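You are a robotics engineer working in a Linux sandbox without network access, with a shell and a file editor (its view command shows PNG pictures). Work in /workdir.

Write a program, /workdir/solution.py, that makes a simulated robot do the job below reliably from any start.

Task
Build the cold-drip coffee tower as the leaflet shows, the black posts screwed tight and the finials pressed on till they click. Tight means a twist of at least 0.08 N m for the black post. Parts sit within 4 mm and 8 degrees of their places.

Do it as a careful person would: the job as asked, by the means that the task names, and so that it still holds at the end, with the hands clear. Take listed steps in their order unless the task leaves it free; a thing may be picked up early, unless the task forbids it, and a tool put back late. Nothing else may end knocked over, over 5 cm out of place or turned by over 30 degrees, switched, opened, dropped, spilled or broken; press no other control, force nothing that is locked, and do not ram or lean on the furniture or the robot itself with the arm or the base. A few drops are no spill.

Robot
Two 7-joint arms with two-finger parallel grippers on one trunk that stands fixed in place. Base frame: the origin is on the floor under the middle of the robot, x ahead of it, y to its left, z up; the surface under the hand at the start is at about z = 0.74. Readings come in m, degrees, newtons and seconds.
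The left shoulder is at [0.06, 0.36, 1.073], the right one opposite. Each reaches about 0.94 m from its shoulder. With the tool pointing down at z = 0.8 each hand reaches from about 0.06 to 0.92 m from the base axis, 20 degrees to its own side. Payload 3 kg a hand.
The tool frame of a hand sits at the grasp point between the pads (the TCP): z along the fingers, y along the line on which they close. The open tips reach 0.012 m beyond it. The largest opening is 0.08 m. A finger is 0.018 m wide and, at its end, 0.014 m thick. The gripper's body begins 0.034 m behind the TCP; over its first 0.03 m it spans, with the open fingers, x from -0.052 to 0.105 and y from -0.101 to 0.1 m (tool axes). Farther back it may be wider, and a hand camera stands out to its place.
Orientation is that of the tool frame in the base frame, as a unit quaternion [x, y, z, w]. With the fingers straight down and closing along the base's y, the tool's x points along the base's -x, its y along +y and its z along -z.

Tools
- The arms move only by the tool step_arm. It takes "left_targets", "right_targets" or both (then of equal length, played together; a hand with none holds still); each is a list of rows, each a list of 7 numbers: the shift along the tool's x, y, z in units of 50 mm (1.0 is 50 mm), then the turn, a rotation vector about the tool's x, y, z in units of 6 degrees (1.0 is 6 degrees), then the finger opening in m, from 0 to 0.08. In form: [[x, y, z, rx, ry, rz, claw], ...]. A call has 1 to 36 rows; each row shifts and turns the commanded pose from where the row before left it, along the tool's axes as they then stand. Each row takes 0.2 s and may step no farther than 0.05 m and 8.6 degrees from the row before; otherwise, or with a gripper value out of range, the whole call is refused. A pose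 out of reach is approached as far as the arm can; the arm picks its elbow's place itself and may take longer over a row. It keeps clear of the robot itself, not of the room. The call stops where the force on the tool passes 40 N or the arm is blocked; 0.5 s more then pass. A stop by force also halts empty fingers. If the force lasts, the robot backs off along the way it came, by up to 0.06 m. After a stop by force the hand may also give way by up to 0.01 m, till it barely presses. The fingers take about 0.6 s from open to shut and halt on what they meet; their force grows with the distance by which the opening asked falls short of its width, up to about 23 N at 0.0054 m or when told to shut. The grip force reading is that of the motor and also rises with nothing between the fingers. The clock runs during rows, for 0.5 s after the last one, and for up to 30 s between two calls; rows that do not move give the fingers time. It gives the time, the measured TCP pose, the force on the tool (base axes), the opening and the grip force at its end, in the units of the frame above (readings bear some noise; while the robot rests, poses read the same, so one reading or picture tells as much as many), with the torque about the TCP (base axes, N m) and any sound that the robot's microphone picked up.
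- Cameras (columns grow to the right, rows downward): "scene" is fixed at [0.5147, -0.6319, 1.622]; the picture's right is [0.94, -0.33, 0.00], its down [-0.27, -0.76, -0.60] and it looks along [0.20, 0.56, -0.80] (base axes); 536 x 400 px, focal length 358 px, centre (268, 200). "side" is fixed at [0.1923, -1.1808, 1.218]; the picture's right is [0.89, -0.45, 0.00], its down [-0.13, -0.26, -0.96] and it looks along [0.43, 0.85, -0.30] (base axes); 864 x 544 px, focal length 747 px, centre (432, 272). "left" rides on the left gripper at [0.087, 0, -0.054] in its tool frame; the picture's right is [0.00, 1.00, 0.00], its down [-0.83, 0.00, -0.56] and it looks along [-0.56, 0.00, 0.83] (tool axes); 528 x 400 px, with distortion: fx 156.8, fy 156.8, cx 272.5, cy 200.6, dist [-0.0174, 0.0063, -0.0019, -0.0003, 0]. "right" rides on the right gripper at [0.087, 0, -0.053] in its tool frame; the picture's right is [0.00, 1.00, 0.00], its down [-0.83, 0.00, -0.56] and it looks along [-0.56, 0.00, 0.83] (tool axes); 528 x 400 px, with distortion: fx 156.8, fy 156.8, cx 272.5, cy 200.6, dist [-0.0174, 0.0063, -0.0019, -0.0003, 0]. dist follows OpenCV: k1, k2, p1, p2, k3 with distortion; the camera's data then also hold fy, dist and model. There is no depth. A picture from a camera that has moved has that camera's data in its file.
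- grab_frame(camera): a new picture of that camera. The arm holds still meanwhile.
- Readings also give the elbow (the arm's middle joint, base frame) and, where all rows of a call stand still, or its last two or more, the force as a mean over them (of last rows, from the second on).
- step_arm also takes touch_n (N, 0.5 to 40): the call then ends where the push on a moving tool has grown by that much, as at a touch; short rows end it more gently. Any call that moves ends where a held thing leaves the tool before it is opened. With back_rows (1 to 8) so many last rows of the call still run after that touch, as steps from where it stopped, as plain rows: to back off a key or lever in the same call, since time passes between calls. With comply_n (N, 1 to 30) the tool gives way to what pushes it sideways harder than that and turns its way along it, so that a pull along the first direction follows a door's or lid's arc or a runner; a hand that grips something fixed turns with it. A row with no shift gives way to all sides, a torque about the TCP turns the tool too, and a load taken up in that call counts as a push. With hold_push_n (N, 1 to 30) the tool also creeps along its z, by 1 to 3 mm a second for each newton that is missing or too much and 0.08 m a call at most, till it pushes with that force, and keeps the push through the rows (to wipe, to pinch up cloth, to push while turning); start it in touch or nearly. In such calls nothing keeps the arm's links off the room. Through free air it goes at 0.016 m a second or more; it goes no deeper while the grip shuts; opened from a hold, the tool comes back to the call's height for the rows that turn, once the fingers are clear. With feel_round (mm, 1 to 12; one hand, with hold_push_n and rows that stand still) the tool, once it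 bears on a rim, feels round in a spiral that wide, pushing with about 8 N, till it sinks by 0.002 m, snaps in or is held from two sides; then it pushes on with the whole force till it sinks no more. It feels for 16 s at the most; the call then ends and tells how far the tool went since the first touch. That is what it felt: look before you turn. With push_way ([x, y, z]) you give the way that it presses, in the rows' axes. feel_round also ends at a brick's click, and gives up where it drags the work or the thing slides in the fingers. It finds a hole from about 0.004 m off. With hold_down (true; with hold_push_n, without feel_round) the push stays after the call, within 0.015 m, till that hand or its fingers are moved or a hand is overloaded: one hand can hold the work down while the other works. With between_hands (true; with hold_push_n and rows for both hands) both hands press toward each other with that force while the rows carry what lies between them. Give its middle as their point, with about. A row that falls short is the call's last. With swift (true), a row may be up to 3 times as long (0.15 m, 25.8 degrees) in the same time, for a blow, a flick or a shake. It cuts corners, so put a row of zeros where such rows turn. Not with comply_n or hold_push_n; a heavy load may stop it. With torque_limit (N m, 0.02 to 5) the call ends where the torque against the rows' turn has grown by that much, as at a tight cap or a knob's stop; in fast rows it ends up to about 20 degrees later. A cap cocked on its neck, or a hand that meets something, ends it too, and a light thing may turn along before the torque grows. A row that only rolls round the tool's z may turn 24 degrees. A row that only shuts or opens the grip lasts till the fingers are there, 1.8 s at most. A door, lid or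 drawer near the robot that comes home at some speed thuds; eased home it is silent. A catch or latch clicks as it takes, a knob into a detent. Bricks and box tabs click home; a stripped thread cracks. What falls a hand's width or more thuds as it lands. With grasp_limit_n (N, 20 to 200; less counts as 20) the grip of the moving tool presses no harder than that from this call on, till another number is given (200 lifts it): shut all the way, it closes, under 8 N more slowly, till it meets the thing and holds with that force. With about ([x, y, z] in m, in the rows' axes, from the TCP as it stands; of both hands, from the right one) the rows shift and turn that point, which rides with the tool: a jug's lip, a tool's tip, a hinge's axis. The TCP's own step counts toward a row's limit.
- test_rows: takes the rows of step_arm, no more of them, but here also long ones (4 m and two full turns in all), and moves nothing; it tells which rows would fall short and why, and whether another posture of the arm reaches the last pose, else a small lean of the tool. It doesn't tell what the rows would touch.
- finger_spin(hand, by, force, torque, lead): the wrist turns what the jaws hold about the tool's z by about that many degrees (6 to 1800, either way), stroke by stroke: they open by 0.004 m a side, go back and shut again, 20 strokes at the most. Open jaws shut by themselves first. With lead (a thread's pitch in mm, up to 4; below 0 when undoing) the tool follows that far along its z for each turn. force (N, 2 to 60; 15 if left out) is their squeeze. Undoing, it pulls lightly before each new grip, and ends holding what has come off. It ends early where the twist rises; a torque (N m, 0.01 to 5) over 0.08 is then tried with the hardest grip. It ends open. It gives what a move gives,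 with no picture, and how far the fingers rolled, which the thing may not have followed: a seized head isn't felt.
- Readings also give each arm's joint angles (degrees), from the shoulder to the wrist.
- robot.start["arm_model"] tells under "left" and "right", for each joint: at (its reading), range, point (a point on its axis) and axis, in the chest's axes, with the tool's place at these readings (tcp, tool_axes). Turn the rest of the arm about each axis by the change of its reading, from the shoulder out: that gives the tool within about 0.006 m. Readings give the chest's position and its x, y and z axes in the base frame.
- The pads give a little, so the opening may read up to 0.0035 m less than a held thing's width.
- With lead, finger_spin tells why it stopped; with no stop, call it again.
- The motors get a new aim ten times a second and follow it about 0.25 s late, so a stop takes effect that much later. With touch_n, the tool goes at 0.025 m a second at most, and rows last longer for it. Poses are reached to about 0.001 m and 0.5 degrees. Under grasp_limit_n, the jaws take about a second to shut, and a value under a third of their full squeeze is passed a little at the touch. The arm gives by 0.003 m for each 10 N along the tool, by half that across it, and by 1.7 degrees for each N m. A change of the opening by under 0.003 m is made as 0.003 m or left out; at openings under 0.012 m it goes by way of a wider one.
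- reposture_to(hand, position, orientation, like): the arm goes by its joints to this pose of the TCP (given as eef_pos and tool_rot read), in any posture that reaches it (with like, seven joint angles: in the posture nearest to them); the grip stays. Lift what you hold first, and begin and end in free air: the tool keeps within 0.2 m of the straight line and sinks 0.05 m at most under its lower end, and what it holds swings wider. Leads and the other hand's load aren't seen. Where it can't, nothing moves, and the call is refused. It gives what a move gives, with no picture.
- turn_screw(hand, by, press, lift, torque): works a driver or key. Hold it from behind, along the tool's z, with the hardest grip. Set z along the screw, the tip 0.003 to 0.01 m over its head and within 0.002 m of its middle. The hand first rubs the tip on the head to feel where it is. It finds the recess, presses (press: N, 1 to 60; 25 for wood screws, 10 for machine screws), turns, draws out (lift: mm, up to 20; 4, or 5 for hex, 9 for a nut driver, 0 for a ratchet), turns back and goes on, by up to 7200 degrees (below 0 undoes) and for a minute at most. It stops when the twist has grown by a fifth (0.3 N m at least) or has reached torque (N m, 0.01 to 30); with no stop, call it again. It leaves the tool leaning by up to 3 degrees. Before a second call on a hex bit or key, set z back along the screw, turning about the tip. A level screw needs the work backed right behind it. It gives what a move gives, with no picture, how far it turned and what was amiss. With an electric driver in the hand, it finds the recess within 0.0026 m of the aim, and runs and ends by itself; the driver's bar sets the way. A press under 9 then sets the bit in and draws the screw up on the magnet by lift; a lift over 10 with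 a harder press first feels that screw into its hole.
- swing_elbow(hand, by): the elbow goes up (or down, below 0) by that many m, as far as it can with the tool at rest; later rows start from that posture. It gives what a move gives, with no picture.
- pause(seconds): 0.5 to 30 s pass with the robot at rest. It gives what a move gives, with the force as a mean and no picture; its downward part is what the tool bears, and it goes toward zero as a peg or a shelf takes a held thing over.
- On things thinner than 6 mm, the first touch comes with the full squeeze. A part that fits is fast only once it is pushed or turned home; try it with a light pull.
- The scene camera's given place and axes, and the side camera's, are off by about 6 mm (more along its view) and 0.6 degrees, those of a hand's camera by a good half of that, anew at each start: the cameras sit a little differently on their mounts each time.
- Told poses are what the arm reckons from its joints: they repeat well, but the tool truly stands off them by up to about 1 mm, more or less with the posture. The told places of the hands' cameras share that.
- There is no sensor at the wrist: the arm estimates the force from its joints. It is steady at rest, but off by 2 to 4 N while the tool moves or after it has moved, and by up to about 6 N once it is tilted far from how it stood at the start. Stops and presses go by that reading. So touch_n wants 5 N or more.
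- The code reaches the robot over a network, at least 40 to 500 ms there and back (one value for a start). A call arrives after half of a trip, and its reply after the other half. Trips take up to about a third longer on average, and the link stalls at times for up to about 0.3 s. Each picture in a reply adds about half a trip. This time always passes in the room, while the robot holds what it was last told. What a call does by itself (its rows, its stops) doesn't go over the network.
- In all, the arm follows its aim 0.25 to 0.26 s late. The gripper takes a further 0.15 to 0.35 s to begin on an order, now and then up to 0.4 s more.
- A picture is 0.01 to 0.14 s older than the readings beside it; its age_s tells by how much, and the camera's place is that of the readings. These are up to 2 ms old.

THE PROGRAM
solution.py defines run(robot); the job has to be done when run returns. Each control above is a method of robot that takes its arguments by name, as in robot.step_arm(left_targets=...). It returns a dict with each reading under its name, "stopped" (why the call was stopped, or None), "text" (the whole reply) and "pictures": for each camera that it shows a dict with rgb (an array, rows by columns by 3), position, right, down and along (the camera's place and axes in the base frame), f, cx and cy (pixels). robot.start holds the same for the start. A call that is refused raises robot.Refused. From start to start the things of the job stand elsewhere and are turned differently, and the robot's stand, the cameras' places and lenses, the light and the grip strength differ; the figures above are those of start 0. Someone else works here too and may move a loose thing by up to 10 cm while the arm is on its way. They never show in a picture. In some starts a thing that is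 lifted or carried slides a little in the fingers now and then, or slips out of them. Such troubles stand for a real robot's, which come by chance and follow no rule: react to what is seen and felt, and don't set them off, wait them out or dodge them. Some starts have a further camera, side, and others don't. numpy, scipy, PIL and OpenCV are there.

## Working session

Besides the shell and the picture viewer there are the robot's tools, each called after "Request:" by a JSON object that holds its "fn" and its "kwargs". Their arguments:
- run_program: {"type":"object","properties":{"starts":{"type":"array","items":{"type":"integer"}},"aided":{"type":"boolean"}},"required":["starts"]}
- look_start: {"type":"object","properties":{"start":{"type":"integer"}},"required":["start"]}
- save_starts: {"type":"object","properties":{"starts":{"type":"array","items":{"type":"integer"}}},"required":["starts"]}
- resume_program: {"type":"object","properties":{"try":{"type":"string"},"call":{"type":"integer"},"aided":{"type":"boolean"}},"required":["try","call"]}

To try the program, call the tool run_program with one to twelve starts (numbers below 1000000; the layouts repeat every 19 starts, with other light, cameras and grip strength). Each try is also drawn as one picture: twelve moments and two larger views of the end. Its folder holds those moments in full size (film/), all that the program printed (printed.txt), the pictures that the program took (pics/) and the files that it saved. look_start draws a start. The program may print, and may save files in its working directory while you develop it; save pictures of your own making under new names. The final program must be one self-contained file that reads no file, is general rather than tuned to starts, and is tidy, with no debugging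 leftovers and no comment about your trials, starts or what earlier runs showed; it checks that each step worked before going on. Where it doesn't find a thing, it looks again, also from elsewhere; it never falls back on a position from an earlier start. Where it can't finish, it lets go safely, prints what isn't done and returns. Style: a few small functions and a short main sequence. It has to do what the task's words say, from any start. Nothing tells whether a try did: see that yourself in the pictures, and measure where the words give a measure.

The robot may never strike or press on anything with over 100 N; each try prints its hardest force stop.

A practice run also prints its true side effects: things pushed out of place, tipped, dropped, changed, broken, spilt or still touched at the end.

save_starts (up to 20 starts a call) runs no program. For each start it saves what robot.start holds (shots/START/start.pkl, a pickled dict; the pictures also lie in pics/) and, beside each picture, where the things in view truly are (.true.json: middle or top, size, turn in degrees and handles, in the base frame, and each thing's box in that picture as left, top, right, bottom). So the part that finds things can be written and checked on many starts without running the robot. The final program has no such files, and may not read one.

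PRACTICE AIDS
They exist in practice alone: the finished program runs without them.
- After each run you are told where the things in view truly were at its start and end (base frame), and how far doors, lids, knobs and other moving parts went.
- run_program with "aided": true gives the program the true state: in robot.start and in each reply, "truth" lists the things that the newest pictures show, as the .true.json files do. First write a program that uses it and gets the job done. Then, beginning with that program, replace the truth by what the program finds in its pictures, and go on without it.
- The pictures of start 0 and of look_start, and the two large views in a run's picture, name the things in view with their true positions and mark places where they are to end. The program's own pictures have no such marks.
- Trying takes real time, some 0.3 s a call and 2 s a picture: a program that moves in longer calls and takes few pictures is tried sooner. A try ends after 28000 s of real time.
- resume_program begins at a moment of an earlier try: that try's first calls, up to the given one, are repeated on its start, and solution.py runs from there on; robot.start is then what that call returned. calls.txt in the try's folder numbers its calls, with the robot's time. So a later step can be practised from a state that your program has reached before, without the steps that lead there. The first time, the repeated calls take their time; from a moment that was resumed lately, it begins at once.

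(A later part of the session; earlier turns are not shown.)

Request:
{"fn": "run_program", "kwargs": {"starts": [188,189,190,191,192,193,194,195,196,197,198,199], "aided": true}}

```text
start 188: the program ran to its end; ended at 1114 s after 348 calls; force stops 0; side effects: none; picture: runs/021_start188/film.png
truly, at the start (base frame, m): tower base middle [0.644, -0.121, 0.756], turned -171.0 degrees; three-armed shelf middle [0.503, 0.112, 0.745], turned 88.0 degrees; three-armed shelf middle [0.726, 0.108, 0.745], turned -180.0 degrees; brass post middle [0.548, 0.32, 0.805], turned -128.0 degrees; brass post middle [0.595, 0.283, 0.805], turned -128.0 degrees; brass post middle [0.643, 0.246, 0.805], turned -128.0 degrees; small carafe middle [0.73, -0.298, 0.784], turned 87.0 degrees; grounds cup middle [0.692, -0.425, 0.77], turned -56.0 degrees; ceramic filter middle [0.574, -0.31, 0.765], turned -42.0 degrees; sprinkler plate middle [0.488, -0.522, 0.747], turned 37.0 degrees; water flask middle [0.733, -0.529, 0.788], turned -24.0 degrees; flask lid middle [0.617, -0.53, 0.748], turned -4.0 degrees; drip needle middle [0.578, -0.409, 0.813], turned -67.0 degrees; black post middle [0.58, 0.361, 0.816], turned -128.0 degrees; brass finial middle [0.437, -0.289, 0.75], turned 11.0 degrees; black post middle [0.628, 0.324, 0.816], turned -128.0 degrees
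truly, at the end (base frame, m): tower base middle [0.619, -0.102, 0.756], turned 178.0 degrees; three-armed shelf middle [0.605, -0.093, 0.869], turned 58.0 degrees; three-armed shelf middle [0.62, -0.118, 0.965], turned 178.0 degrees; brass post middle [0.676, -0.072, 0.927], turned -121.0 degrees; brass post middle [0.565, -0.068, 0.927], turned -129.0 degrees; brass post middle [0.617, -0.166, 0.927], turned 150.0 degrees; small carafe middle [0.62, -0.101, 0.804], turned 106.0 degrees; grounds cup middle [0.62, -0.102, 0.89], turned 13.0 degrees; ceramic filter middle [0.619, -0.102, 0.888], turned -64.0 degrees; sprinkler plate middle [0.62, -0.101, 0.922], turned 85.0 degrees; water flask middle [0.621, -0.102, 1.004], turned 14.0 degrees; flask lid middle [0.621, -0.103, 1.054], turned 44.0 degrees; drip needle middle [0.621, -0.103, 1.017], turned -29.0 degrees; black post middle [0.617, -0.166, 0.824], turned 52.0 degrees; brass finial middle [0.617, -0.166, 0.981], turned 19.0 degrees; black post middle [0.565, -0.068, 0.824], turned -180.0 degrees

start 189: the program ran to its end; ended at 1245 s after 413 calls; force stops 0; side effects: none; picture: runs/021_start189/film.png
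truly, at the start (base frame, m): tower base middle [0.808, -0.124, 0.756], turned -82.0 degrees; three-armed shelf middle [0.553, 0.315, 0.745], turned 18.0 degrees; three-armed shelf middle [0.637, 0.073, 0.745], turned 155.0 degrees; brass post middle [0.69, 0.266, 0.805], turned -98.0 degrees; brass post middle [0.749, 0.257, 0.805], turned -98.0 degrees; brass post middle [0.809, 0.249, 0.805], turned -98.0 degrees; small carafe middle [0.888, -0.407, 0.784], turned 11.0 degrees; grounds cup middle [0.593, -0.302, 0.77], turned 105.0 degrees; ceramic filter middle [0.55, -0.21, 0.765], turned -128.0 degrees; sprinkler plate middle [0.765, -0.466, 0.747], turned -172.0 degrees; water flask middle [0.556, -0.409, 0.788], turned -144.0 degrees; flask lid middle [0.66, -0.439, 0.748], turned -90.0 degrees; drip needle middle [0.779, -0.307, 0.813], turned -51.0 degrees; black post middle [0.697, 0.317, 0.816], turned -98.0 degrees; brass finial middle [0.637, -0.153, 0.75], turned -8.0 degrees; black post middle [0.756, 0.309, 0.816], turned -98.0 degrees
truly, at the end (base frame, m): tower base middle [0.704, 0.033, 0.756], turned -88.0 degrees; three-armed shelf middle [0.721, 0.034, 0.869], turned -89.0 degrees; three-armed shelf middle [0.697, 0.018, 0.965], turned 151.0 degrees; brass post middle [0.769, 0.034, 0.927], turned -115.0 degrees; brass post middle [0.671, 0.087, 0.927], turned -116.0 degrees; brass post middle [0.674, -0.024, 0.927], turned -46.0 degrees; small carafe middle [0.704, 0.033, 0.804], turned -128.0 degrees; grounds cup middle [0.705, 0.034, 0.89], turned 106.0 degrees; ceramic filter middle [0.704, 0.033, 0.888], turned -117.0 degrees; sprinkler plate middle [0.705, 0.033, 0.922], turned -132.0 degrees; water flask middle [0.705, 0.033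, 1.004], turned -103.0 degrees; flask lid middle [0.704, 0.033, 1.054], turned -42.0 degrees; drip needle middle [0.705, 0.034, 1.017], turned 149.0 degrees; black post middle [0.674, -0.024, 0.824], turned -120.0 degrees; brass finial middle [0.769, 0.034, 0.981], turned 124.0 degrees; black post middle [0.671, 0.087, 0.824], turned -71.0 degrees

start 190: the program ran to its end; ended at 1098 s after 366 calls; force stops 0; side effects: none; picture: runs/021_start190/film.png
truly, at the start (base frame, m): tower base middle [0.745, -0.04, 0.756], turned -86.0 degrees; three-armed shelf middle [0.561, 0.148, 0.745], turned 175.0 degrees; three-armed shelf middle [0.799, 0.153, 0.745], turned 72.0 degrees; brass post middle [0.681, 0.351, 0.805], turned -118.0 degrees; brass post middle [0.734, 0.322, 0.805], turned -118.0 degrees; brass post middle [0.787, 0.294, 0.805], turned -118.0 degrees; small carafe middle [0.579, -0.055, 0.784], turned -22.0 degrees; grounds cup middle [0.855, -0.19, 0.77], turned 39.0 degrees; ceramic filter middle [0.691, -0.198, 0.765], turned 110.0 degrees; sprinkler plate middle [0.535, -0.217, 0.747], turned -167.0 degrees; water flask middle [0.787, -0.446, 0.788], turned 136.0 degrees; flask lid middle [0.565, -0.401, 0.748], turned -80.0 degrees; drip needle middle [0.718, -0.327, 0.813], turned -82.0 degrees; black post middle [0.705, 0.397, 0.816], turned -118.0 degrees; brass finial middle [0.783, -0.221, 0.75], turned 131.0 degrees; black post middle [0.758, 0.368, 0.816], turned -118.0 degrees
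truly, at the end (base frame, m): tower base middle [0.701, 0.027, 0.756], turned -92.0 degrees; three-armed shelf middle [0.692, 0.013, 0.965], turned 148.0 degrees; three-armed shelf middle [0.693, 0.042, 0.869], turned 28.0 degrees; brass post middle [0.765, 0.025, 0.927], turned -110.0 degrees; brass post middle [0.67, 0.084, 0.927], turned -110.0 degrees; brass post middle [0.667, -0.027, 0.927], turned -70.0 degrees; small carafe middle [0.702, 0.027, 0.804], turned -53.0 degrees; grounds cup middle [0.7, 0.028, 0.89], turned -32.0 degrees; ceramic filter middle [0.7, 0.028, 0.888], turned 129.0 degrees; sprinkler plate middle [0.7, 0.027, 0.922], turned -159.0 degrees; water flask middle [0.701, 0.027, 1.004], turned 175.0 degrees; flask lid middle [0.701, 0.027, 1.054], turned -48.0 degrees; drip needle middle [0.701, 0.027, 1.017], turned 87.0 degrees; black post middle [0.667, -0.027, 0.824], turned -170.0 degrees; brass finial middle [0.67, 0.084, 0.981], turned 160.0 degrees; black post middle [0.67, 0.084, 0.824], turned -161.0 degrees

start 191: the program ran to its end; ended at 1047 s after 401 calls; force stops 0; side effects: none; picture: runs/021_start191/film.png
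truly, at the start (base frame, m): tower base middle [0.759, -0.125, 0.756], turned 29.0 degrees; three-armed shelf middle [0.644, 0.113, 0.745], turned 74.0 degrees; three-armed shelf middle [0.828, 0.079, 0.745], turned 86.0 degrees; brass post middle [0.766, 0.256, 0.805], turned -99.0 degrees; brass post middle [0.825, 0.247, 0.805], turned -99.0 degrees; brass post middle [0.884, 0.237, 0.805], turned -99.0 degrees; small carafe middle [0.579, -0.077, 0.784], turned 75.0 degrees; grounds cup middle [0.674, -0.458, 0.77], turned -27.0 degrees; ceramic filter middle [0.553, -0.285, 0.765], turned -123.0 degrees; sprinkler plate middle [0.892, -0.487, 0.747], turned -96.0 degrees; water flask middle [0.843, -0.312, 0.788], turned 149.0 degrees; flask lid middle [0.564, -0.389, 0.748], turned 28.0 degrees; drip needle middle [0.695, -0.342, 0.813], turned -84.0 degrees; black post middle [0.773, 0.307, 0.816], turned -99.0 degrees; brass finial middle [0.733, -0.278, 0.75], turned -83.0 degrees; black post middle [0.833, 0.298, 0.816], turned -99.0 degrees
truly, at the end (base frame, m): tower base middle [0.661, -0.061, 0.756], turned 52.0 degrees; three-armed shelf middle [0.648, -0.051, 0.869], turned 52.0 degrees; three-armed shelf middle [0.659, -0.077, 0.965], turned 172.0 degrees; brass post middle [0.72, -0.037, 0.927], turned -117.0 degrees; brass post middle [0.61, -0.021, 0.927], turned -127.0 degrees; brass post middle [0.652, -0.124, 0.927], turned -77.0 degrees; small carafe middle [0.661, -0.062, 0.804], turned 66.0 degrees; grounds cup middle [0.661, -0.061, 0.89], turned 44.0 degrees; ceramic filter middle [0.66, -0.061, 0.888], turned -112.0 degrees; sprinkler plate middle [0.662, -0.061, 0.922], turned 116.0 degrees; water flask middle [0.661, -0.061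, 1.004], turned 172.0 degrees; flask lid middle [0.661, -0.06, 1.054], turned 52.0 degrees; drip needle middle [0.661, -0.06, 1.017], turned -62.0 degrees; black post middle [0.61, -0.021, 0.824], turned -80.0 degrees; brass finial middle [0.61, -0.021, 0.981], turned -61.0 degrees; black post middle [0.72, -0.037, 0.824], turned -72.0 degrees

start 192: the program ran to its end; ended at 1011 s after 364 calls; force stops 0; side effects: none; picture: runs/021_start192/film.png
truly, at the start (base frame, m): tower base middle [0.681, -0.029, 0.756], turned 7.0 degrees; three-armed shelf middle [0.622, 0.247, 0.745], turned 5.0 degrees; three-armed shelf middle [0.854, 0.199, 0.745], turned -155.0 degrees; brass post middle [0.597, 0.356, 0.805], turned -69.0 degrees; brass post middle [0.653, 0.377, 0.805], turned -69.0 degrees; brass post middle [0.709, 0.399, 0.805], turned -69.0 degrees; small carafe middle [0.877, -0.121, 0.784], turned -141.0 degrees; grounds cup middle [0.887, -0.398, 0.77], turned 128.0 degrees; ceramic filter middle [0.581, 0.129, 0.765], turned -19.0 degrees; sprinkler plate middle [0.718, -0.196, 0.747], turned 131.0 degrees; water flask middle [0.598, -0.393, 0.788], turned -179.0 degrees; flask lid middle [0.889, -0.286, 0.748], turned -73.0 degrees; drip needle middle [0.757, -0.297, 0.813], turned -122.0 degrees; black post middle [0.579, 0.405, 0.816], turned -69.0 degrees; brass finial middle [0.656, -0.282, 0.75], turned -140.0 degrees; black post middle [0.635, 0.426, 0.816], turned -69.0 degrees
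truly, at the end (base frame, m): tower base middle [0.673, -0.03, 0.756], turned 2.0 degrees; three-armed shelf middle [0.673, -0.014, 0.965], turned 2.0 degrees; three-armed shelf middle [0.66, -0.039, 0.869], turned 122.0 degrees; brass post middle [0.671, 0.034, 0.927], turned -117.0 degrees; brass post middle [0.619, -0.064, 0.927], turned -147.0 degrees; brass post middle [0.73, -0.06, 0.927], turned -47.0 degrees; small carafe middle [0.673, -0.029, 0.804], turned 11.0 degrees; grounds cup middle [0.673, -0.03, 0.89], turned 22.0 degrees; ceramic filter middle [0.672, -0.031, 0.888], turned -66.0 degrees; sprinkler plate middle [0.673, -0.031, 0.922], turned 104.0 degrees; water flask middle [0.673, -0.03, 1.004], turned -147.0 degrees; flask lid middle [0.673, -0.03, 1.054], turned 178.0 degrees; drip needle middle [0.672, -0.03, 1.017], turned -100.0 degrees; black post middle [0.671, 0.034, 0.824], turned -77.0 degrees; brass finial middle [0.619, -0.064, 0.981], turned -129.0 degrees; black post middle [0.619, -0.064, 0.824], turned -116.0 degrees

start 193: the program ran to its end; ended at 1066 s after 345 calls; force stops 0; side effects: none; picture: runs/021_start193/film.png
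truly, at the start (base frame, m): tower base middle [0.717, 0.055, 0.756], turned 170.0 degrees; three-armed shelf middle [0.523, 0.068, 0.745], turned 96.0 degrees; three-armed shelf middle [0.589, 0.255, 0.745], turned -107.0 degrees; brass post middle [0.665, 0.387, 0.805], turned -64.0 degrees; brass post middle [0.718, 0.413, 0.805], turned -64.0 degrees; brass post middle [0.772, 0.439, 0.805], turned -64.0 degrees; small carafe middle [0.823, -0.28, 0.784], turned -131.0 degrees; grounds cup middle [0.511, -0.344, 0.77], turned 122.0 degrees; ceramic filter middle [0.517, -0.176, 0.765], turned -87.0 degrees; sprinkler plate middle [0.738, -0.123, 0.747], turned -168.0 degrees; water flask middle [0.769, -0.426, 0.788], turned 147.0 degrees; flask lid middle [0.633, -0.352, 0.748], turned 120.0 degrees; drip needle middle [0.66, -0.233, 0.813], turned -86.0 degrees; black post middle [0.642, 0.433, 0.816], turned -64.0 degrees; brass finial middle [0.547, -0.272, 0.75], turned -154.0 degrees; black post middle [0.696, 0.46, 0.816], turned -64.0 degrees
truly, at the end (base frame, m): tower base middle [0.717, 0.054, 0.756], turned 169.0 degrees; three-armed shelf middle [0.705, 0.065, 0.869], turned 49.0 degrees; three-armed shelf middle [0.732, 0.059, 0.965], turned -72.0 degrees; brass post middle [0.669, 0.096, 0.927], turned -105.0 degrees; brass post middle [0.705, -0.009, 0.927], turned -165.0 degrees; brass post middle [0.778, 0.075, 0.927], turned -65.0 degrees; small carafe middle [0.718, 0.054, 0.804], turned -113.0 degrees; grounds cup middle [0.718, 0.054, 0.89], turned 151.0 degrees; ceramic filter middle [0.718, 0.054, 0.888], turned -77.0 degrees; sprinkler plate middle [0.717, 0.053, 0.922], turned -119.0 degrees; water flask middle [0.717, 0.053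, 1.004], turned -73.0 degrees; flask lid middle [0.718, 0.054, 1.054], turned 6.0 degrees; drip needle middle [0.718, 0.053, 1.017], turned 83.0 degrees; black post middle [0.777, 0.074, 0.824], turned -73.0 degrees; brass finial middle [0.669, 0.096, 0.981], turned -125.0 degrees; black post middle [0.669, 0.096, 0.824], turned -85.0 degrees

start 194: the program ran to its end; ended at 1310 s after 480 calls; force stops 0; side effects: none; picture: runs/021_start194/film.png
truly, at the start (base frame, m): tower base middle [0.729, -0.042, 0.756], turned -102.0 degrees; three-armed shelf middle [0.522, -0.007, 0.745], turned -164.0 degrees; three-armed shelf middle [0.739, 0.161, 0.745], turned 65.0 degrees; brass post middle [0.566, 0.305, 0.805], turned -62.0 degrees; brass post middle [0.619, 0.334, 0.805], turned -62.0 degrees; brass post middle [0.672, 0.362, 0.805], turned -62.0 degrees; small carafe middle [0.799, -0.205, 0.784], turned -167.0 degrees; grounds cup middle [0.804, -0.371, 0.77], turned -47.0 degrees; ceramic filter middle [0.504, -0.159, 0.765], turned 90.0 degrees; sprinkler plate middle [0.467, -0.415, 0.747], turned 35.0 degrees; water flask middle [0.603, -0.2, 0.788], turned 94.0 degrees; flask lid middle [0.623, -0.398, 0.748], turned 95.0 degrees; drip needle middle [0.667, -0.308, 0.813], turned -79.0 degrees; black post middle [0.542, 0.351, 0.816], turned -62.0 degrees; brass finial middle [0.495, -0.276, 0.75], turned -97.0 degrees; black post middle [0.595, 0.379, 0.816], turned -62.0 degrees
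truly, at the end (base frame, m): tower base middle [0.693, -0.005, 0.756], turned -87.0 degrees; three-armed shelf middle [0.686, -0.019, 0.965], turned 153.0 degrees; three-armed shelf middle [0.685, 0.009, 0.869], turned 33.0 degrees; brass post middle [0.758, -0.002, 0.927], turned -118.0 degrees; brass post middle [0.659, 0.049, 0.927], turned -131.0 degrees; brass post middle [0.664, -0.062, 0.927], turned -121.0 degrees; small carafe middle [0.693, -0.005, 0.804], turned -94.0 degrees; grounds cup middle [0.695, -0.006, 0.89], turned -14.0 degrees; ceramic filter middle [0.694, -0.005, 0.888], turned 124.0 degrees; sprinkler plate middle [0.695, -0.005, 0.922], turned 69.0 degrees; water flask middle [0.693, -0.005, 1.004], turned 137.0 degrees; flask lid middle [0.693, -0.006, 1.054], turned 99.0 degrees; drip needle middle [0.694, -0.006, 1.017], turned 43.0 degrees; black post middle [0.757, -0.002, 0.824], turned -82.0 degrees; brass finial middle [0.659, 0.049, 0.981], turned -75.0 degrees; black post middle [0.659, 0.049, 0.824], turned -76.0 degrees

start 195: the program ran to its end; ended at 1016 s after 379 calls; force stops 0; side effects: none; picture: runs/021_start195/film.png
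truly, at the start (base frame, m): tower base middle [0.681, -0.071, 0.756], turned -91.0 degrees; three-armed shelf middle [0.467, 0.165, 0.745], turned 75.0 degrees; three-armed shelf middle [0.751, 0.11, 0.745], turned -95.0 degrees; brass post middle [0.635, 0.232, 0.805], turned -63.0 degrees; brass post middle [0.688, 0.259, 0.805], turned -63.0 degrees; brass post middle [0.742, 0.287, 0.805], turned -63.0 degrees; small carafe middle [0.788, -0.246, 0.784], turned 6.0 degrees; grounds cup middle [0.484, -0.499, 0.77], turned -88.0 degrees; ceramic filter middle [0.502, -0.013, 0.765], turned -50.0 degrees; sprinkler plate middle [0.543, -0.201, 0.747], turned 86.0 degrees; water flask middle [0.713, -0.614, 0.788], turned -175.0 degrees; flask lid middle [0.894, -0.419, 0.748], turned -16.0 degrees; drip needle middle [0.675, -0.355, 0.813], turned -106.0 degrees; black post middle [0.611, 0.278, 0.816], turned -63.0 degrees; brass finial middle [0.442, -0.206, 0.75], turned -102.0 degrees; black post middle [0.664, 0.306, 0.816], turned -63.0 degrees
truly, at the end (base frame, m): tower base middle [0.658, -0.047, 0.756], turned -86.0 degrees; three-armed shelf middle [0.652, -0.062, 0.965], turned 155.0 degrees; three-armed shelf middle [0.674, -0.046, 0.869], turned -86.0 degrees; brass post middle [0.722, -0.043, 0.927], turned -129.0 degrees; brass post middle [0.622, 0.005, 0.927], turned -129.0 degrees; brass post middle [0.63, -0.106, 0.927], turned -179.0 degrees; small carafe middle [0.658, -0.047, 0.804], turned 10.0 degrees; grounds cup middle [0.659, -0.047, 0.89], turned -52.0 degrees; ceramic filter middle [0.659, -0.047, 0.888], turned -55.0 degrees; sprinkler plate middle [0.658, -0.048, 0.922], turned 91.0 degrees; water flask middle [0.659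, -0.047, 1.004], turned -130.0 degrees; flask lid middle [0.659, -0.047, 1.054], turned 145.0 degrees; drip needle middle [0.66, -0.047, 1.017], turned -80.0 degrees; black post middle [0.722, -0.043, 0.824], turned -86.0 degrees; brass finial middle [0.622, 0.005, 0.981], turned -86.0 degrees; black post middle [0.622, 0.005, 0.824], turned -89.0 degrees

start 196: the program ran to its end; ended at 1942 s after 864 calls; force stops 1, the hardest at 48 N; side effects: none; picture: runs/021_start196/film.png
truly, at the start (base frame, m): tower base middle [0.786, -0.08, 0.756], turned -92.0 degrees; three-armed shelf middle [0.638, 0.122, 0.745], turned 89.0 degrees; three-armed shelf middle [0.824, 0.108, 0.745], turned -101.0 degrees; brass post middle [0.634, 0.234, 0.805], turned -76.0 degrees; brass post middle [0.692, 0.248, 0.805], turned -76.0 degrees; brass post middle [0.75, 0.262, 0.805], turned -76.0 degrees; small carafe middle [0.889, -0.294, 0.784], turned -150.0 degrees; grounds cup middle [0.568, -0.416, 0.77], turned -67.0 degrees; ceramic filter middle [0.644, -0.22, 0.765], turned 0.0 degrees; sprinkler plate middle [0.582, -0.086, 0.747], turned 49.0 degrees; water flask middle [0.808, -0.421, 0.788], turned 5.0 degrees; flask lid middle [0.694, -0.576, 0.748], turned 57.0 degrees; drip needle middle [0.652, -0.34, 0.813], turned -80.0 degrees; black post middle [0.621, 0.284, 0.816], turned -76.0 degrees; brass finial middle [0.695, -0.214, 0.75], turned 138.0 degrees; black post middle [0.679, 0.299, 0.816], turned -76.0 degrees
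truly, at the end (base frame, m): tower base middle [0.677, -0.017, 0.756], turned -69.0 degrees; three-armed shelf middle [0.664, -0.007, 0.965], turned 51.0 degrees; three-armed shelf middle [0.692, -0.012, 0.869], turned -69.0 degrees; brass post middle [0.667, -0.081, 0.927], turned -152.0 degrees; brass post middle [0.627, 0.023, 0.927], turned -85.0 degrees; brass post middle [0.736, 0.006, 0.927], turned -84.0 degrees; small carafe middle [0.678, -0.016, 0.804], turned 94.0 degrees; grounds cup middle [0.676, -0.018, 0.89], turned -45.0 degrees; ceramic filter middle [0.676, -0.02, 0.888], turned -17.0 degrees; sprinkler plate middle [0.677, -0.018, 0.922], turned -48.0 degrees; water flask middle [0.826, -0.52, 0.788], turned 13.0 degrees; flask lid middle [0.694, -0.576, 0.748], turned 57.0 degrees; drip needle middle [0.652, -0.34, 0.813], turned -80.0 degrees; black post middle [0.736, 0.006, 0.824], turned -92.0 degrees; brass finial middle [0.736, 0.006, 0.981], turned -180.0 degrees; black post middle [0.627, 0.023, 0.824], turned -95.0 degrees

start 197: the program ran to its end; ended at 1428 s after 540 calls; force stops 0; side effects: none; picture: runs/021_start197/film.png
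truly, at the start (base frame, m): tower base middle [0.689, -0.051, 0.756], turned -89.0 degrees; three-armed shelf middle [0.506, 0.157, 0.745], turned -78.0 degrees; three-armed shelf middle [0.662, 0.197, 0.745], turned -96.0 degrees; brass post middle [0.664, 0.316, 0.805], turned -66.0 degrees; brass post middle [0.719, 0.34, 0.805], turned -66.0 degrees; brass post middle [0.774, 0.365, 0.805], turned -66.0 degrees; small carafe middle [0.676, -0.211, 0.784], turned -160.0 degrees; grounds cup middle [0.514, -0.483, 0.77], turned 128.0 degrees; ceramic filter middle [0.475, -0.035, 0.765], turned 149.0 degrees; sprinkler plate middle [0.878, -0.332, 0.747], turned 103.0 degrees; water flask middle [0.746, -0.501, 0.788], turned 61.0 degrees; flask lid middle [0.507, -0.175, 0.748], turned 92.0 degrees; drip needle middle [0.659, -0.313, 0.813], turned -94.0 degrees; black post middle [0.643, 0.363, 0.816], turned -66.0 degrees; brass finial middle [0.6, -0.31, 0.75], turned -23.0 degrees; black post middle [0.698, 0.388, 0.816], turned -66.0 degrees
truly, at the end (base frame, m): tower base middle [0.675, -0.032, 0.756], turned -92.0 degrees; three-armed shelf middle [0.667, -0.045, 0.869], turned 148.0 degrees; three-armed shelf middle [0.692, -0.032, 0.965], turned -92.0 degrees; brass post middle [0.739, -0.034, 0.927], turned -118.0 degrees; brass post middle [0.645, 0.025, 0.927], turned -112.0 degrees; brass post middle [0.641, -0.086, 0.927], turned -28.0 degrees; small carafe middle [0.675, -0.031, 0.804], turned 88.0 degrees; grounds cup middle [0.675, -0.031, 0.89], turned 176.0 degrees; ceramic filter middle [0.674, -0.031, 0.888], turned 136.0 degrees; sprinkler plate middle [0.675, -0.031, 0.922], turned -69.0 degrees; water flask middle [0.676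, -0.031, 1.004], turned 99.0 degrees; flask lid middle [0.675, -0.03, 1.054], turned 99.0 degrees; drip needle middle [0.675, -0.03, 1.017], turned -73.0 degrees; black post middle [0.739, -0.034, 0.824], turned -88.0 degrees; brass finial middle [0.645, 0.025, 0.981], turned -125.0 degrees; black post middle [0.645, 0.025, 0.824], turned -78.0 degrees

start 198: the program ran to its end; ended at 965 s after 352 calls; force stops 0; side effects: none; picture: runs/021_start198/film.png
truly, at the start (base frame, m): tower base middle [0.68, -0.048, 0.756], turned -86.0 degrees; three-armed shelf middle [0.57, 0.176, 0.745], turned -84.0 degrees; three-armed shelf middle [0.757, 0.165, 0.745], turned -100.0 degrees; brass post middle [0.705, 0.332, 0.805], turned -107.0 degrees; brass post middle [0.763, 0.315, 0.805], turned -107.0 degrees; brass post middle [0.82, 0.297, 0.805], turned -107.0 degrees; small carafe middle [0.747, -0.206, 0.784], turned 8.0 degrees; grounds cup middle [0.799, -0.462, 0.77], turned 30.0 degrees; ceramic filter middle [0.675, -0.433, 0.765], turned -119.0 degrees; sprinkler plate middle [0.775, -0.339, 0.747], turned -52.0 degrees; water flask middle [0.587, -0.532, 0.788], turned -72.0 degrees; flask lid middle [0.563, -0.33, 0.748], turned -96.0 degrees; drip needle middle [0.663, -0.207, 0.813], turned -95.0 degrees; black post middle [0.72, 0.382, 0.816], turned -107.0 degrees; brass finial middle [0.542, -0.026, 0.75], turned -138.0 degrees; black post middle [0.777, 0.364, 0.816], turned -107.0 degrees
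truly, at the end (base frame, m): tower base middle [0.679, -0.049, 0.756], turned -88.0 degrees; three-armed shelf middle [0.696, -0.048, 0.869], turned -88.0 degrees; three-armed shelf middle [0.671, -0.063, 0.965], turned 152.0 degrees; brass post middle [0.744, -0.046, 0.927], turned -114.0 degrees; brass post middle [0.645, 0.006, 0.927], turned -114.0 degrees; brass post middle [0.649, -0.105, 0.927], turned 136.0 degrees; small carafe middle [0.68, -0.049, 0.804], turned -30.0 degrees; grounds cup middle [0.68, -0.049, 0.89], turned 62.0 degrees; ceramic filter middle [0.678, -0.049, 0.888], turned -97.0 degrees; sprinkler plate middle [0.679, -0.049, 0.922], turned -29.0 degrees; water flask middle [0.68, -0.049, 1.004], turned -29.0 degrees; flask lid middle [0.679, -0.049, 1.054], turned -73.0 degrees; drip needle middle [0.679, -0.049, 1.017], turned -142.0 degrees; black post middle [0.649, -0.105, 0.824], turned 50.0 degrees; brass finial middle [0.645, 0.006, 0.981], turned -115.0 degrees; black post middle [0.645, 0.006, 0.824], turned -74.0 degrees

start 199: the program ran to its end; ended at 989 s after 345 calls; force stops 0; side effects: none; picture: runs/021_start199/film.png
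truly, at the start (base frame, m): tower base middle [0.63, -0.1, 0.756], turned -95.0 degrees; three-armed shelf middle [0.483, 0.106, 0.745], turned -123.0 degrees; three-armed shelf middle [0.689, 0.148, 0.745], turned -164.0 degrees; brass post middle [0.585, 0.274, 0.805], turned -70.0 degrees; brass post middle [0.642, 0.294, 0.805], turned -70.0 degrees; brass post middle [0.698, 0.314, 0.805], turned -70.0 degrees; small carafe middle [0.717, -0.262, 0.784], turned -169.0 degrees; grounds cup middle [0.618, -0.485, 0.77], turned 171.0 degrees; ceramic filter middle [0.773, -0.144, 0.765], turned -68.0 degrees; sprinkler plate middle [0.467, -0.066, 0.747], turned 31.0 degrees; water flask middle [0.502, -0.592, 0.788], turned 26.0 degrees; flask lid middle [0.815, -0.36, 0.748], turned 81.0 degrees; drip needle middle [0.523, -0.351, 0.813], turned -103.0 degrees; black post middle [0.568, 0.323, 0.816], turned -70.0 degrees; brass finial middle [0.636, -0.236, 0.75], turned -72.0 degrees; black post middle [0.624, 0.343, 0.816], turned -70.0 degrees
truly, at the end (base frame, m): tower base middle [0.629, -0.1, 0.756], turned -95.0 degrees; three-armed shelf middle [0.646, -0.101, 0.869], turned -95.0 degrees; three-armed shelf middle [0.62, -0.114, 0.965], turned 145.0 degrees; brass post middle [0.602, -0.042, 0.927], turned -115.0 degrees; brass post middle [0.593, -0.153, 0.927], turned -135.0 degrees; brass post middle [0.693, -0.106, 0.927], turned -25.0 degrees; small carafe middle [0.63, -0.101, 0.804], turned 176.0 degrees; grounds cup middle [0.63, -0.1, 0.89], turned -153.0 degrees; ceramic filter middle [0.63, -0.1, 0.888], turned -52.0 degrees; sprinkler plate middle [0.629, -0.1, 0.922], turned 26.0 degrees; water flask middle [0.63, -0.1, 1.004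], turned 82.0 degrees; flask lid middle [0.63, -0.1, 1.054], turned 101.0 degrees; drip needle middle [0.63, -0.1, 1.017], turned -77.0 degrees; black post middle [0.602, -0.042, 0.824], turned -84.0 degrees; brass finial middle [0.694, -0.105, 0.981], turned -177.0 degrees; black post middle [0.593, -0.153, 0.824], turned -103.0 degrees
```

```bash
cd /workdir; ls; grep -v '^   #' runs/021_start196/log.txt | tail -120
```

```text
build.sh
cand
dv.py
e1.py
e2.py
e3.py
ed.py
f1.txt
f2.txt
fake.py
fx.pkl
lib0.py
mon.sh
mon.txt
mont.py
mos.py
o0.txt
o1.txt
p1.py
p2.py
pics
plot.py
rect.py
runs
shots
sm.py
sol.py
solution.py
src
src_v1
src_v2
src_v3
src_v4
src_v5
src_v6
start0
states
states.py
t1.py
t10.py
t11.py
t12.py
t13.py
t14.py
t15.py
t16.py
t17.py
t18.py
t19.py
t2.py
t20.py
t21.py
t22.py
t23.py
t24.py
t25.py
t26.py
t27.py
t28.py
t29.pkl
t29.py
t3.py
t30.py
t31.py
t32.py
t33.py
t4.py
t40.py
t41.py
t42.py
t43.py
t44.py
t45.py
t46.py
t47.py
t48.py
t49.py
t5.py
t50.py
t51.py
t52.py
t53.py
t54.py
t55.py
t56.py
t57.py
t58.py
t59.py
t6.py
t60.py
t61.py
t62.py
t63.py
t64.py
t65.py
t66.py
t67.py
t68.py
t7.py
t8.py
t9.py
truth.py
#523 1257s tower base pic 127 sup 0.66 moved [0.9 0.  0. ] [ 0.   0.  -0.3] err [ 0.7 -0.2 -0. ] tilt 0 yaw -0.7
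#523 1257s check finial pic 127 sup 0.77 moved [0.5 0.8 0.3] [0. 0. 0.] 
#527 1265s pressed snap f [-0.3 -3.   0.6] open 0.0 height 0.4
===== #528 1266s plan finial cost inf None
===== #528 1266s aside finial cost 4.88 left take [ 564.6 -198.7  756.4] yaw -144 pitch 42 put [ 687.4 -214.6  756.6] yaw -44 pitch 25
#531 1280s take finial pic 128 sup 0.58 moved [-1.8 -0.4  0. ] [-0. -0. -0.] lean 91
#537 1292s held finial pic 129 sup 0.49 moved [-0.4  0.5 -5. ] [0. 0. 0.] lean 24
#539 1296s down finial f [-1.6  1.6  5.8] open 18.9 height -2.5
Trying again: the finial has to be looked at anew.
#552 1318s guess finial pic 132 sup 0.70 moved [0. 0. 0.] [0. 0. 0.] lean 179
#556 1329s found finial pic 134 sup 0.75 moved [ 0.1 -0.1  0.6] [-1.1 -1.5 -0. ] lean 178
===== #556 1329s plan finial cost inf None
===== #556 1329s aside finial cost 0.08 right take [ 689.4 -217.2  757.5] yaw 50 pitch 2 put [ 689.6 -217.   757.3] yaw 50 pitch 2
#558 1341s take finial pic 135 sup 0.75 moved [-0.2 -0.6  0. ] [-0.2  0.3 -8. ] lean 178
#564 1351s held finial pic 136 sup 0.74 moved [ 0.5  0.2 -0.2] [-0.1 -0.   0. ] lean 179
#566 1355s down finial f [-0.1 -2.2 -0.6] open 18.5 height 0.2
Trying again: the finial has to be looked at anew.
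#576 1370s guess finial pic 139 sup 0.68 moved [0. 0. 0.] [0. 0. 0.] lean 179
#580 1380s found finial pic 141 sup 0.71 moved [ 0.3  0.5 -0.4] [-0.4 -0.9 -0. ] lean 178
===== #580 1380s plan finial cost inf None
===== #580 1380s aside finial cost 0.02 right take [ 689.4 -216.2  757.4] yaw 50 pitch 2 put [ 689.7 -236.1  757.3] yaw 20 pitch 2
#582 1392s take finial pic 142 sup 0.75 moved [-0.3 -1.   0. ] [-0.  0. -0.] lean 178
#588 1402s held finial pic 143 sup 0.70 moved [0.4 0.2 0.1] [-0. -0. -0.] lean 179
#590 1406s down finial f [-0.4 -2.5 -0.8] open 18.5 height 0.2
Trying again: the finial has to be looked at anew.
#600 1420s guess finial pic 146 sup 0.65 moved [0. 0. 0.] [0. 0. 0.] lean 179
#604 1431s found finial pic 148 sup 0.68 moved [ 0.1  0.  -0.2] [-0.9 -0.3 -0. ] lean 179
===== #604 1431s plan finial cost inf None
===== #604 1431s aside finial cost 6.26 right take [ 687.7 -233.4  756.2] yaw 120 pitch 48 put [ 747.7 -232.8  756.4] yaw -61 pitch 21
Trying again: the right arm does not get to [ 0.7 -0.2  0.8].
===== #608 1448s plan finial cost inf None
===== #608 1448s aside finial cost 9.26 right take [ 687.7 -233.4  756.2] yaw 120 pitch 48 put [ 747.7 -232.8  756.4] yaw -61 pitch 21
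Trying again: the right arm does not get to [ 0.7 -0.2  0.8].
===== #609 1457s plan finial cost inf None
===== #609 1457s aside finial cost 0.00 right take [ 689.7 -236.5  757.4] yaw 20 pitch 1 put [ 689.7 -236.4  757.3] yaw 20 pitch 1
#612 1470s take finial pic 149 sup 0.76 moved [-0.1  0.   0. ] [ 0.  -0.2  8. ] lean 179
#618 1479s held finial pic 150 sup 0.72 moved [-0.  -0.1 -0.5] [-0. -0. -0.] lean 179
#620 1483s down finial f [-1.  -2.8  0. ] open 18.7 height -0.3
Trying again: the finial has to be looked at anew.
#630 1497s guess finial pic 153 sup 0.71 moved [0. 0. 0.] [0. 0. 0.] lean 179
#634 1510s found finial pic 155 sup 0.69 moved [-0.4 -0.3  0.3] [-0.7 -1.7 -0. ] lean 178
===== #634 1510s plan finial cost inf None
===== #634 1510s aside finial cost 0.00 right take [ 689.5 -236.7  757.4] yaw 20 pitch 1 put [ 689.7 -236.5  757.3] yaw 20 pitch 2
#636 1521s take finial pic 156 sup 0.83 moved [-0.1 -0.1  0. ] [-0.2  0.1 -8. ] lean 178
#642 1531s held finial pic 157 sup 0.70 moved [ 0.2 -0.  -0.5] [ 0.  0. -0.] lean 180
#644 1535s down finial f [-1.3 -3.5  0.1] open 18.5 height -0.1
Trying again: the finial has to be looked at anew.
#654 1548s guess finial pic 160 sup 0.65 moved [0. 0. 0.] [0. 0. 0.] lean 179
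#658 1558s found finial pic 162 sup 0.73 moved [-0.1 -0.1  0.8] [-0.8 -0.5 -0. ] lean 178
===== #658 1558s plan finial cost inf None
===== #658 1558s aside finial cost 0.00 right take [ 690.1 -236.9  757.4] yaw 20 pitch 1 put [ 690.1 -236.7  757.3] yaw 20 pitch 2
#660 1566s take finial pic 163 sup 0.81 moved [-0.3 -0.2  0. ] [ 0.1 -0.2  8. ] lean 178
#666 1575s held finial pic 164 sup 0.74 moved [-0.2 -0.2  0.1] [ 0.  0. -0.] lean 180
#668 1579s down finial f [-1.7 -2.2 -0.6] open 18.5 height 0.2
Trying again: the finial has to be looked at anew.
#678 1592s guess finial pic 167 sup 0.67 moved [0. 0. 0.] [0. 0. 0.] lean 179
#682 1601s found finial pic 169 sup 0.66 moved [ 0.3 -0.3  0.2] [ 0.4 -0.4 -0. ] lean 179
===== #682 1601s plan finial cost inf None
===== #682 1601s aside finial cost 0.00 right take [ 690.5 -237.7  757.4] yaw 20 pitch 0 put [ 690.6 -237.6  757.3] yaw 20 pitch 1
#684 1610s take finial pic 170 sup 0.79 moved [-0.6  0.   0. ] [-0.  0. -0.] lean 179
#690 1618s held finial pic 171 sup 0.70 moved [-0.3 -0.  -0.1] [-0.  0. -0.] lean 180
#692 1622s down finial f [-0.5 -1.4 -3.3] open 18.5 height -0.1
Trying again: the finial has to be looked at anew.
#702 1636s guess finial pic 174 sup 0.62 moved [0. 0. 0.] [0. 0. 0.] lean 179
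#706 1646s found finial pic 176 sup 0.72 moved [ 0.1 -0.4  1.3] [-1.9  0.4 -0. ] lean 177
===== #706 1646s plan finial cost inf None
===== #706 1646s aside finial cost 0.00 right take [ 691.3 -237.4  757.5] yaw 20 pitch 1 put [ 691.3 -237.   757.3] yaw 20 pitch 3
#708 1654s take finial pic 177 sup 0.79 moved [-0.3 -0.3  0. ] [-0.  -0.4  8. ] lean 177
#714 1663s held finial pic 178 sup 0.71 moved [-0.   0.  -0.3] [ 0.  0. -0.] lean 180
#716 1667s down finial f [ 0.5 -2.1 -0.3] open 18.9 height 0.4
Trying again: the finial has to be looked at anew.
#728 1686s guess finial pic 181 sup 0.66 moved [0. 0. 0.] [0. 0. 0.] lean 179
#732 1696s found finial pic 183 sup 0.74 moved [ 0.6  0.1 -0.7] [-1.2 -0.6 -0. ] lean 178
===== #732 1696s plan finial cost inf None
===== #732 1696s aside finial cost 0.00 right take [ 691.7 -237.7  757.4] yaw 20 pitch 1 put [ 691.8 -237.5  757.3] yaw 20 pitch 2
#734 1705s take finial pic 184 sup 0.85 moved [-0.4 -0.2  0. ] [ 0.1 -0.2  8. ] lean 178
#740 1714s held finial pic 185 sup 0.71 moved [-0.1 -0.  -0.3] [0. 0. 0.] lean 180
#742 1718s down finial f [-0.3 -2.7 -0.5] open 19.1 height -0.1
Trying again: the finial has to be looked at anew.
#752 1731s guess finial pic 188 sup 0.61 moved [0. 0. 0.] [0. 0. 0.] lean 179
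#756 1742s found finial pic 190 sup 0.77 moved [-0.  -0.4  0.4] [-1.7 -1.   0. ] lean 177
===== #756 1742s plan finial cost inf None
===== #756 1742s aside finial cost 0.00 right take [ 692.2 -238.6  757.5] yaw 20 pitch 1 put [ 692.4 -238.2  757.3] yaw 20 pitch 3
#758 1750s take finial pic 191 sup 0.79 moved [-0.8 -0.   0. ] [ 0. -0.  0.] lean 177
#764 1758s held finial pic 192 sup 0.67 moved [ 0.  -0.1 -0.4] [0. 0. 0.] lean 180
#766 1762s down finial f [-0.1 -4.2 -1.9] open 19.1 height 0.0
Trying again: the finial has to be looked at anew.
#776 1775s guess finial pic 195 sup 0.63 moved [0. 0. 0.] [0. 0. 0.] lean 179
#780 1785s found finial pic 197 sup 0.71 moved [0.1 0.  1. ] [-1.8 -0.2  0. ] lean 178
===== #780 1785s plan finial cost inf None
===== #780 1785s aside finial cost 0.00 right take [ 692.3 -238.   757.5] yaw 20 pitch 1 put [ 692.4 -237.7  757.3] yaw 20 pitch 2
#782 1794s take finial pic 198 sup 0.75 moved [-0.4 -0.2  0. ] [-0.   0.2 -4. ] lean 178
#788 1802s held finial pic 199 sup 0.70 moved [-0.2 -0.3 -0.8] [-0. -0. -0.] lean 180
#790 1805s down finial f [-0.6 -0.4 -1.1] open 19.1 height -0.1
Trying again: the finial has to be looked at anew.
#800 1819s guess finial pic 202 sup 0.66 moved [0. 0. 0.] [0. 0. 0.] lean 179
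#804 1828s found finial pic 204 sup 0.73 moved [-0.1  0.   0.3] [-2.5  0.3  0. ] lean 177
===== #804 1828s plan finial cost inf None
===== #804 1828s aside finial cost 0.00 right take [ 692.2 -238.6  757.5] yaw 20 pitch 1 put [ 692.3 -238.2  757.3] yaw 20 pitch 3
#806 1836s take finial pic 205 sup 0.76 moved [-0.7 -0.1  0. ] [-0.1  0.2 -4. ] lean 177
Trying again: the finial has slipped in the fingers.
#819 1856s guess finial pic 208 sup 0.61 moved [0. 0. 0.] [0. 0. 0.] lean 179
#823 1864s found finial pic 210 sup 0.72 moved [ 0.5 -0.  -0. ] [-1.9  0.4  0. ] lean 178
===== #823 1864s plan finial cost inf None
===== #823 1864s aside finial cost 0.00 right take [ 693.  -237.   757.5] yaw 20 pitch 1 put [ 693.  -236.7  757.3] yaw 20 pitch 2
#825 1873s take finial pic 211 sup 0.73 moved [-0.6 -0.3  0. ] [ 0.  -0.3  8. ] lean 178
#831 1881s held finial pic 212 sup 0.69 moved [ 0.  -0.2  0.1] [ 0. -0.  0.] lean 180
#833 1885s down finial f [ 0.4 -0.6 -1.3] open 18.9 height 0.5
Trying again: the finial has to be looked at anew.
#845 1904s guess finial pic 215 sup 0.64 moved [0. 0. 0.] [0. 0. 0.] lean 179
#849 1914s found finial pic 217 sup 0.78 moved [-0.3 -0.3 -0.1] [-1.2 -2.4 -0. ] lean 178
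===== #849 1914s plan finial cost inf None
===== #849 1914s aside finial cost 0.00 right take [ 693.2 -237.2  757.5] yaw 20 pitch 1 put [ 693.4 -237.   757.3] yaw 20 pitch 2
#851 1923s take finial pic 218 sup 0.77 moved [-0.4  0.2  0. ] [ 0.2 -0.3  8. ] lean 178
#857 1931s held finial pic 219 sup 0.71 moved [ 0.1 -0.1  0.3] [0. 0. 0.] lean 180
#859 1935s down finial f [ 1.8 -3.9  1. ] open 19.1 height 0.2
Trying again: the finial has to be looked at anew.
Stopped: the same step keeps going wrong. Not done: finial, flask, lid, needle
wall 3020 sim 1942 calls 864
peak MB 432
```

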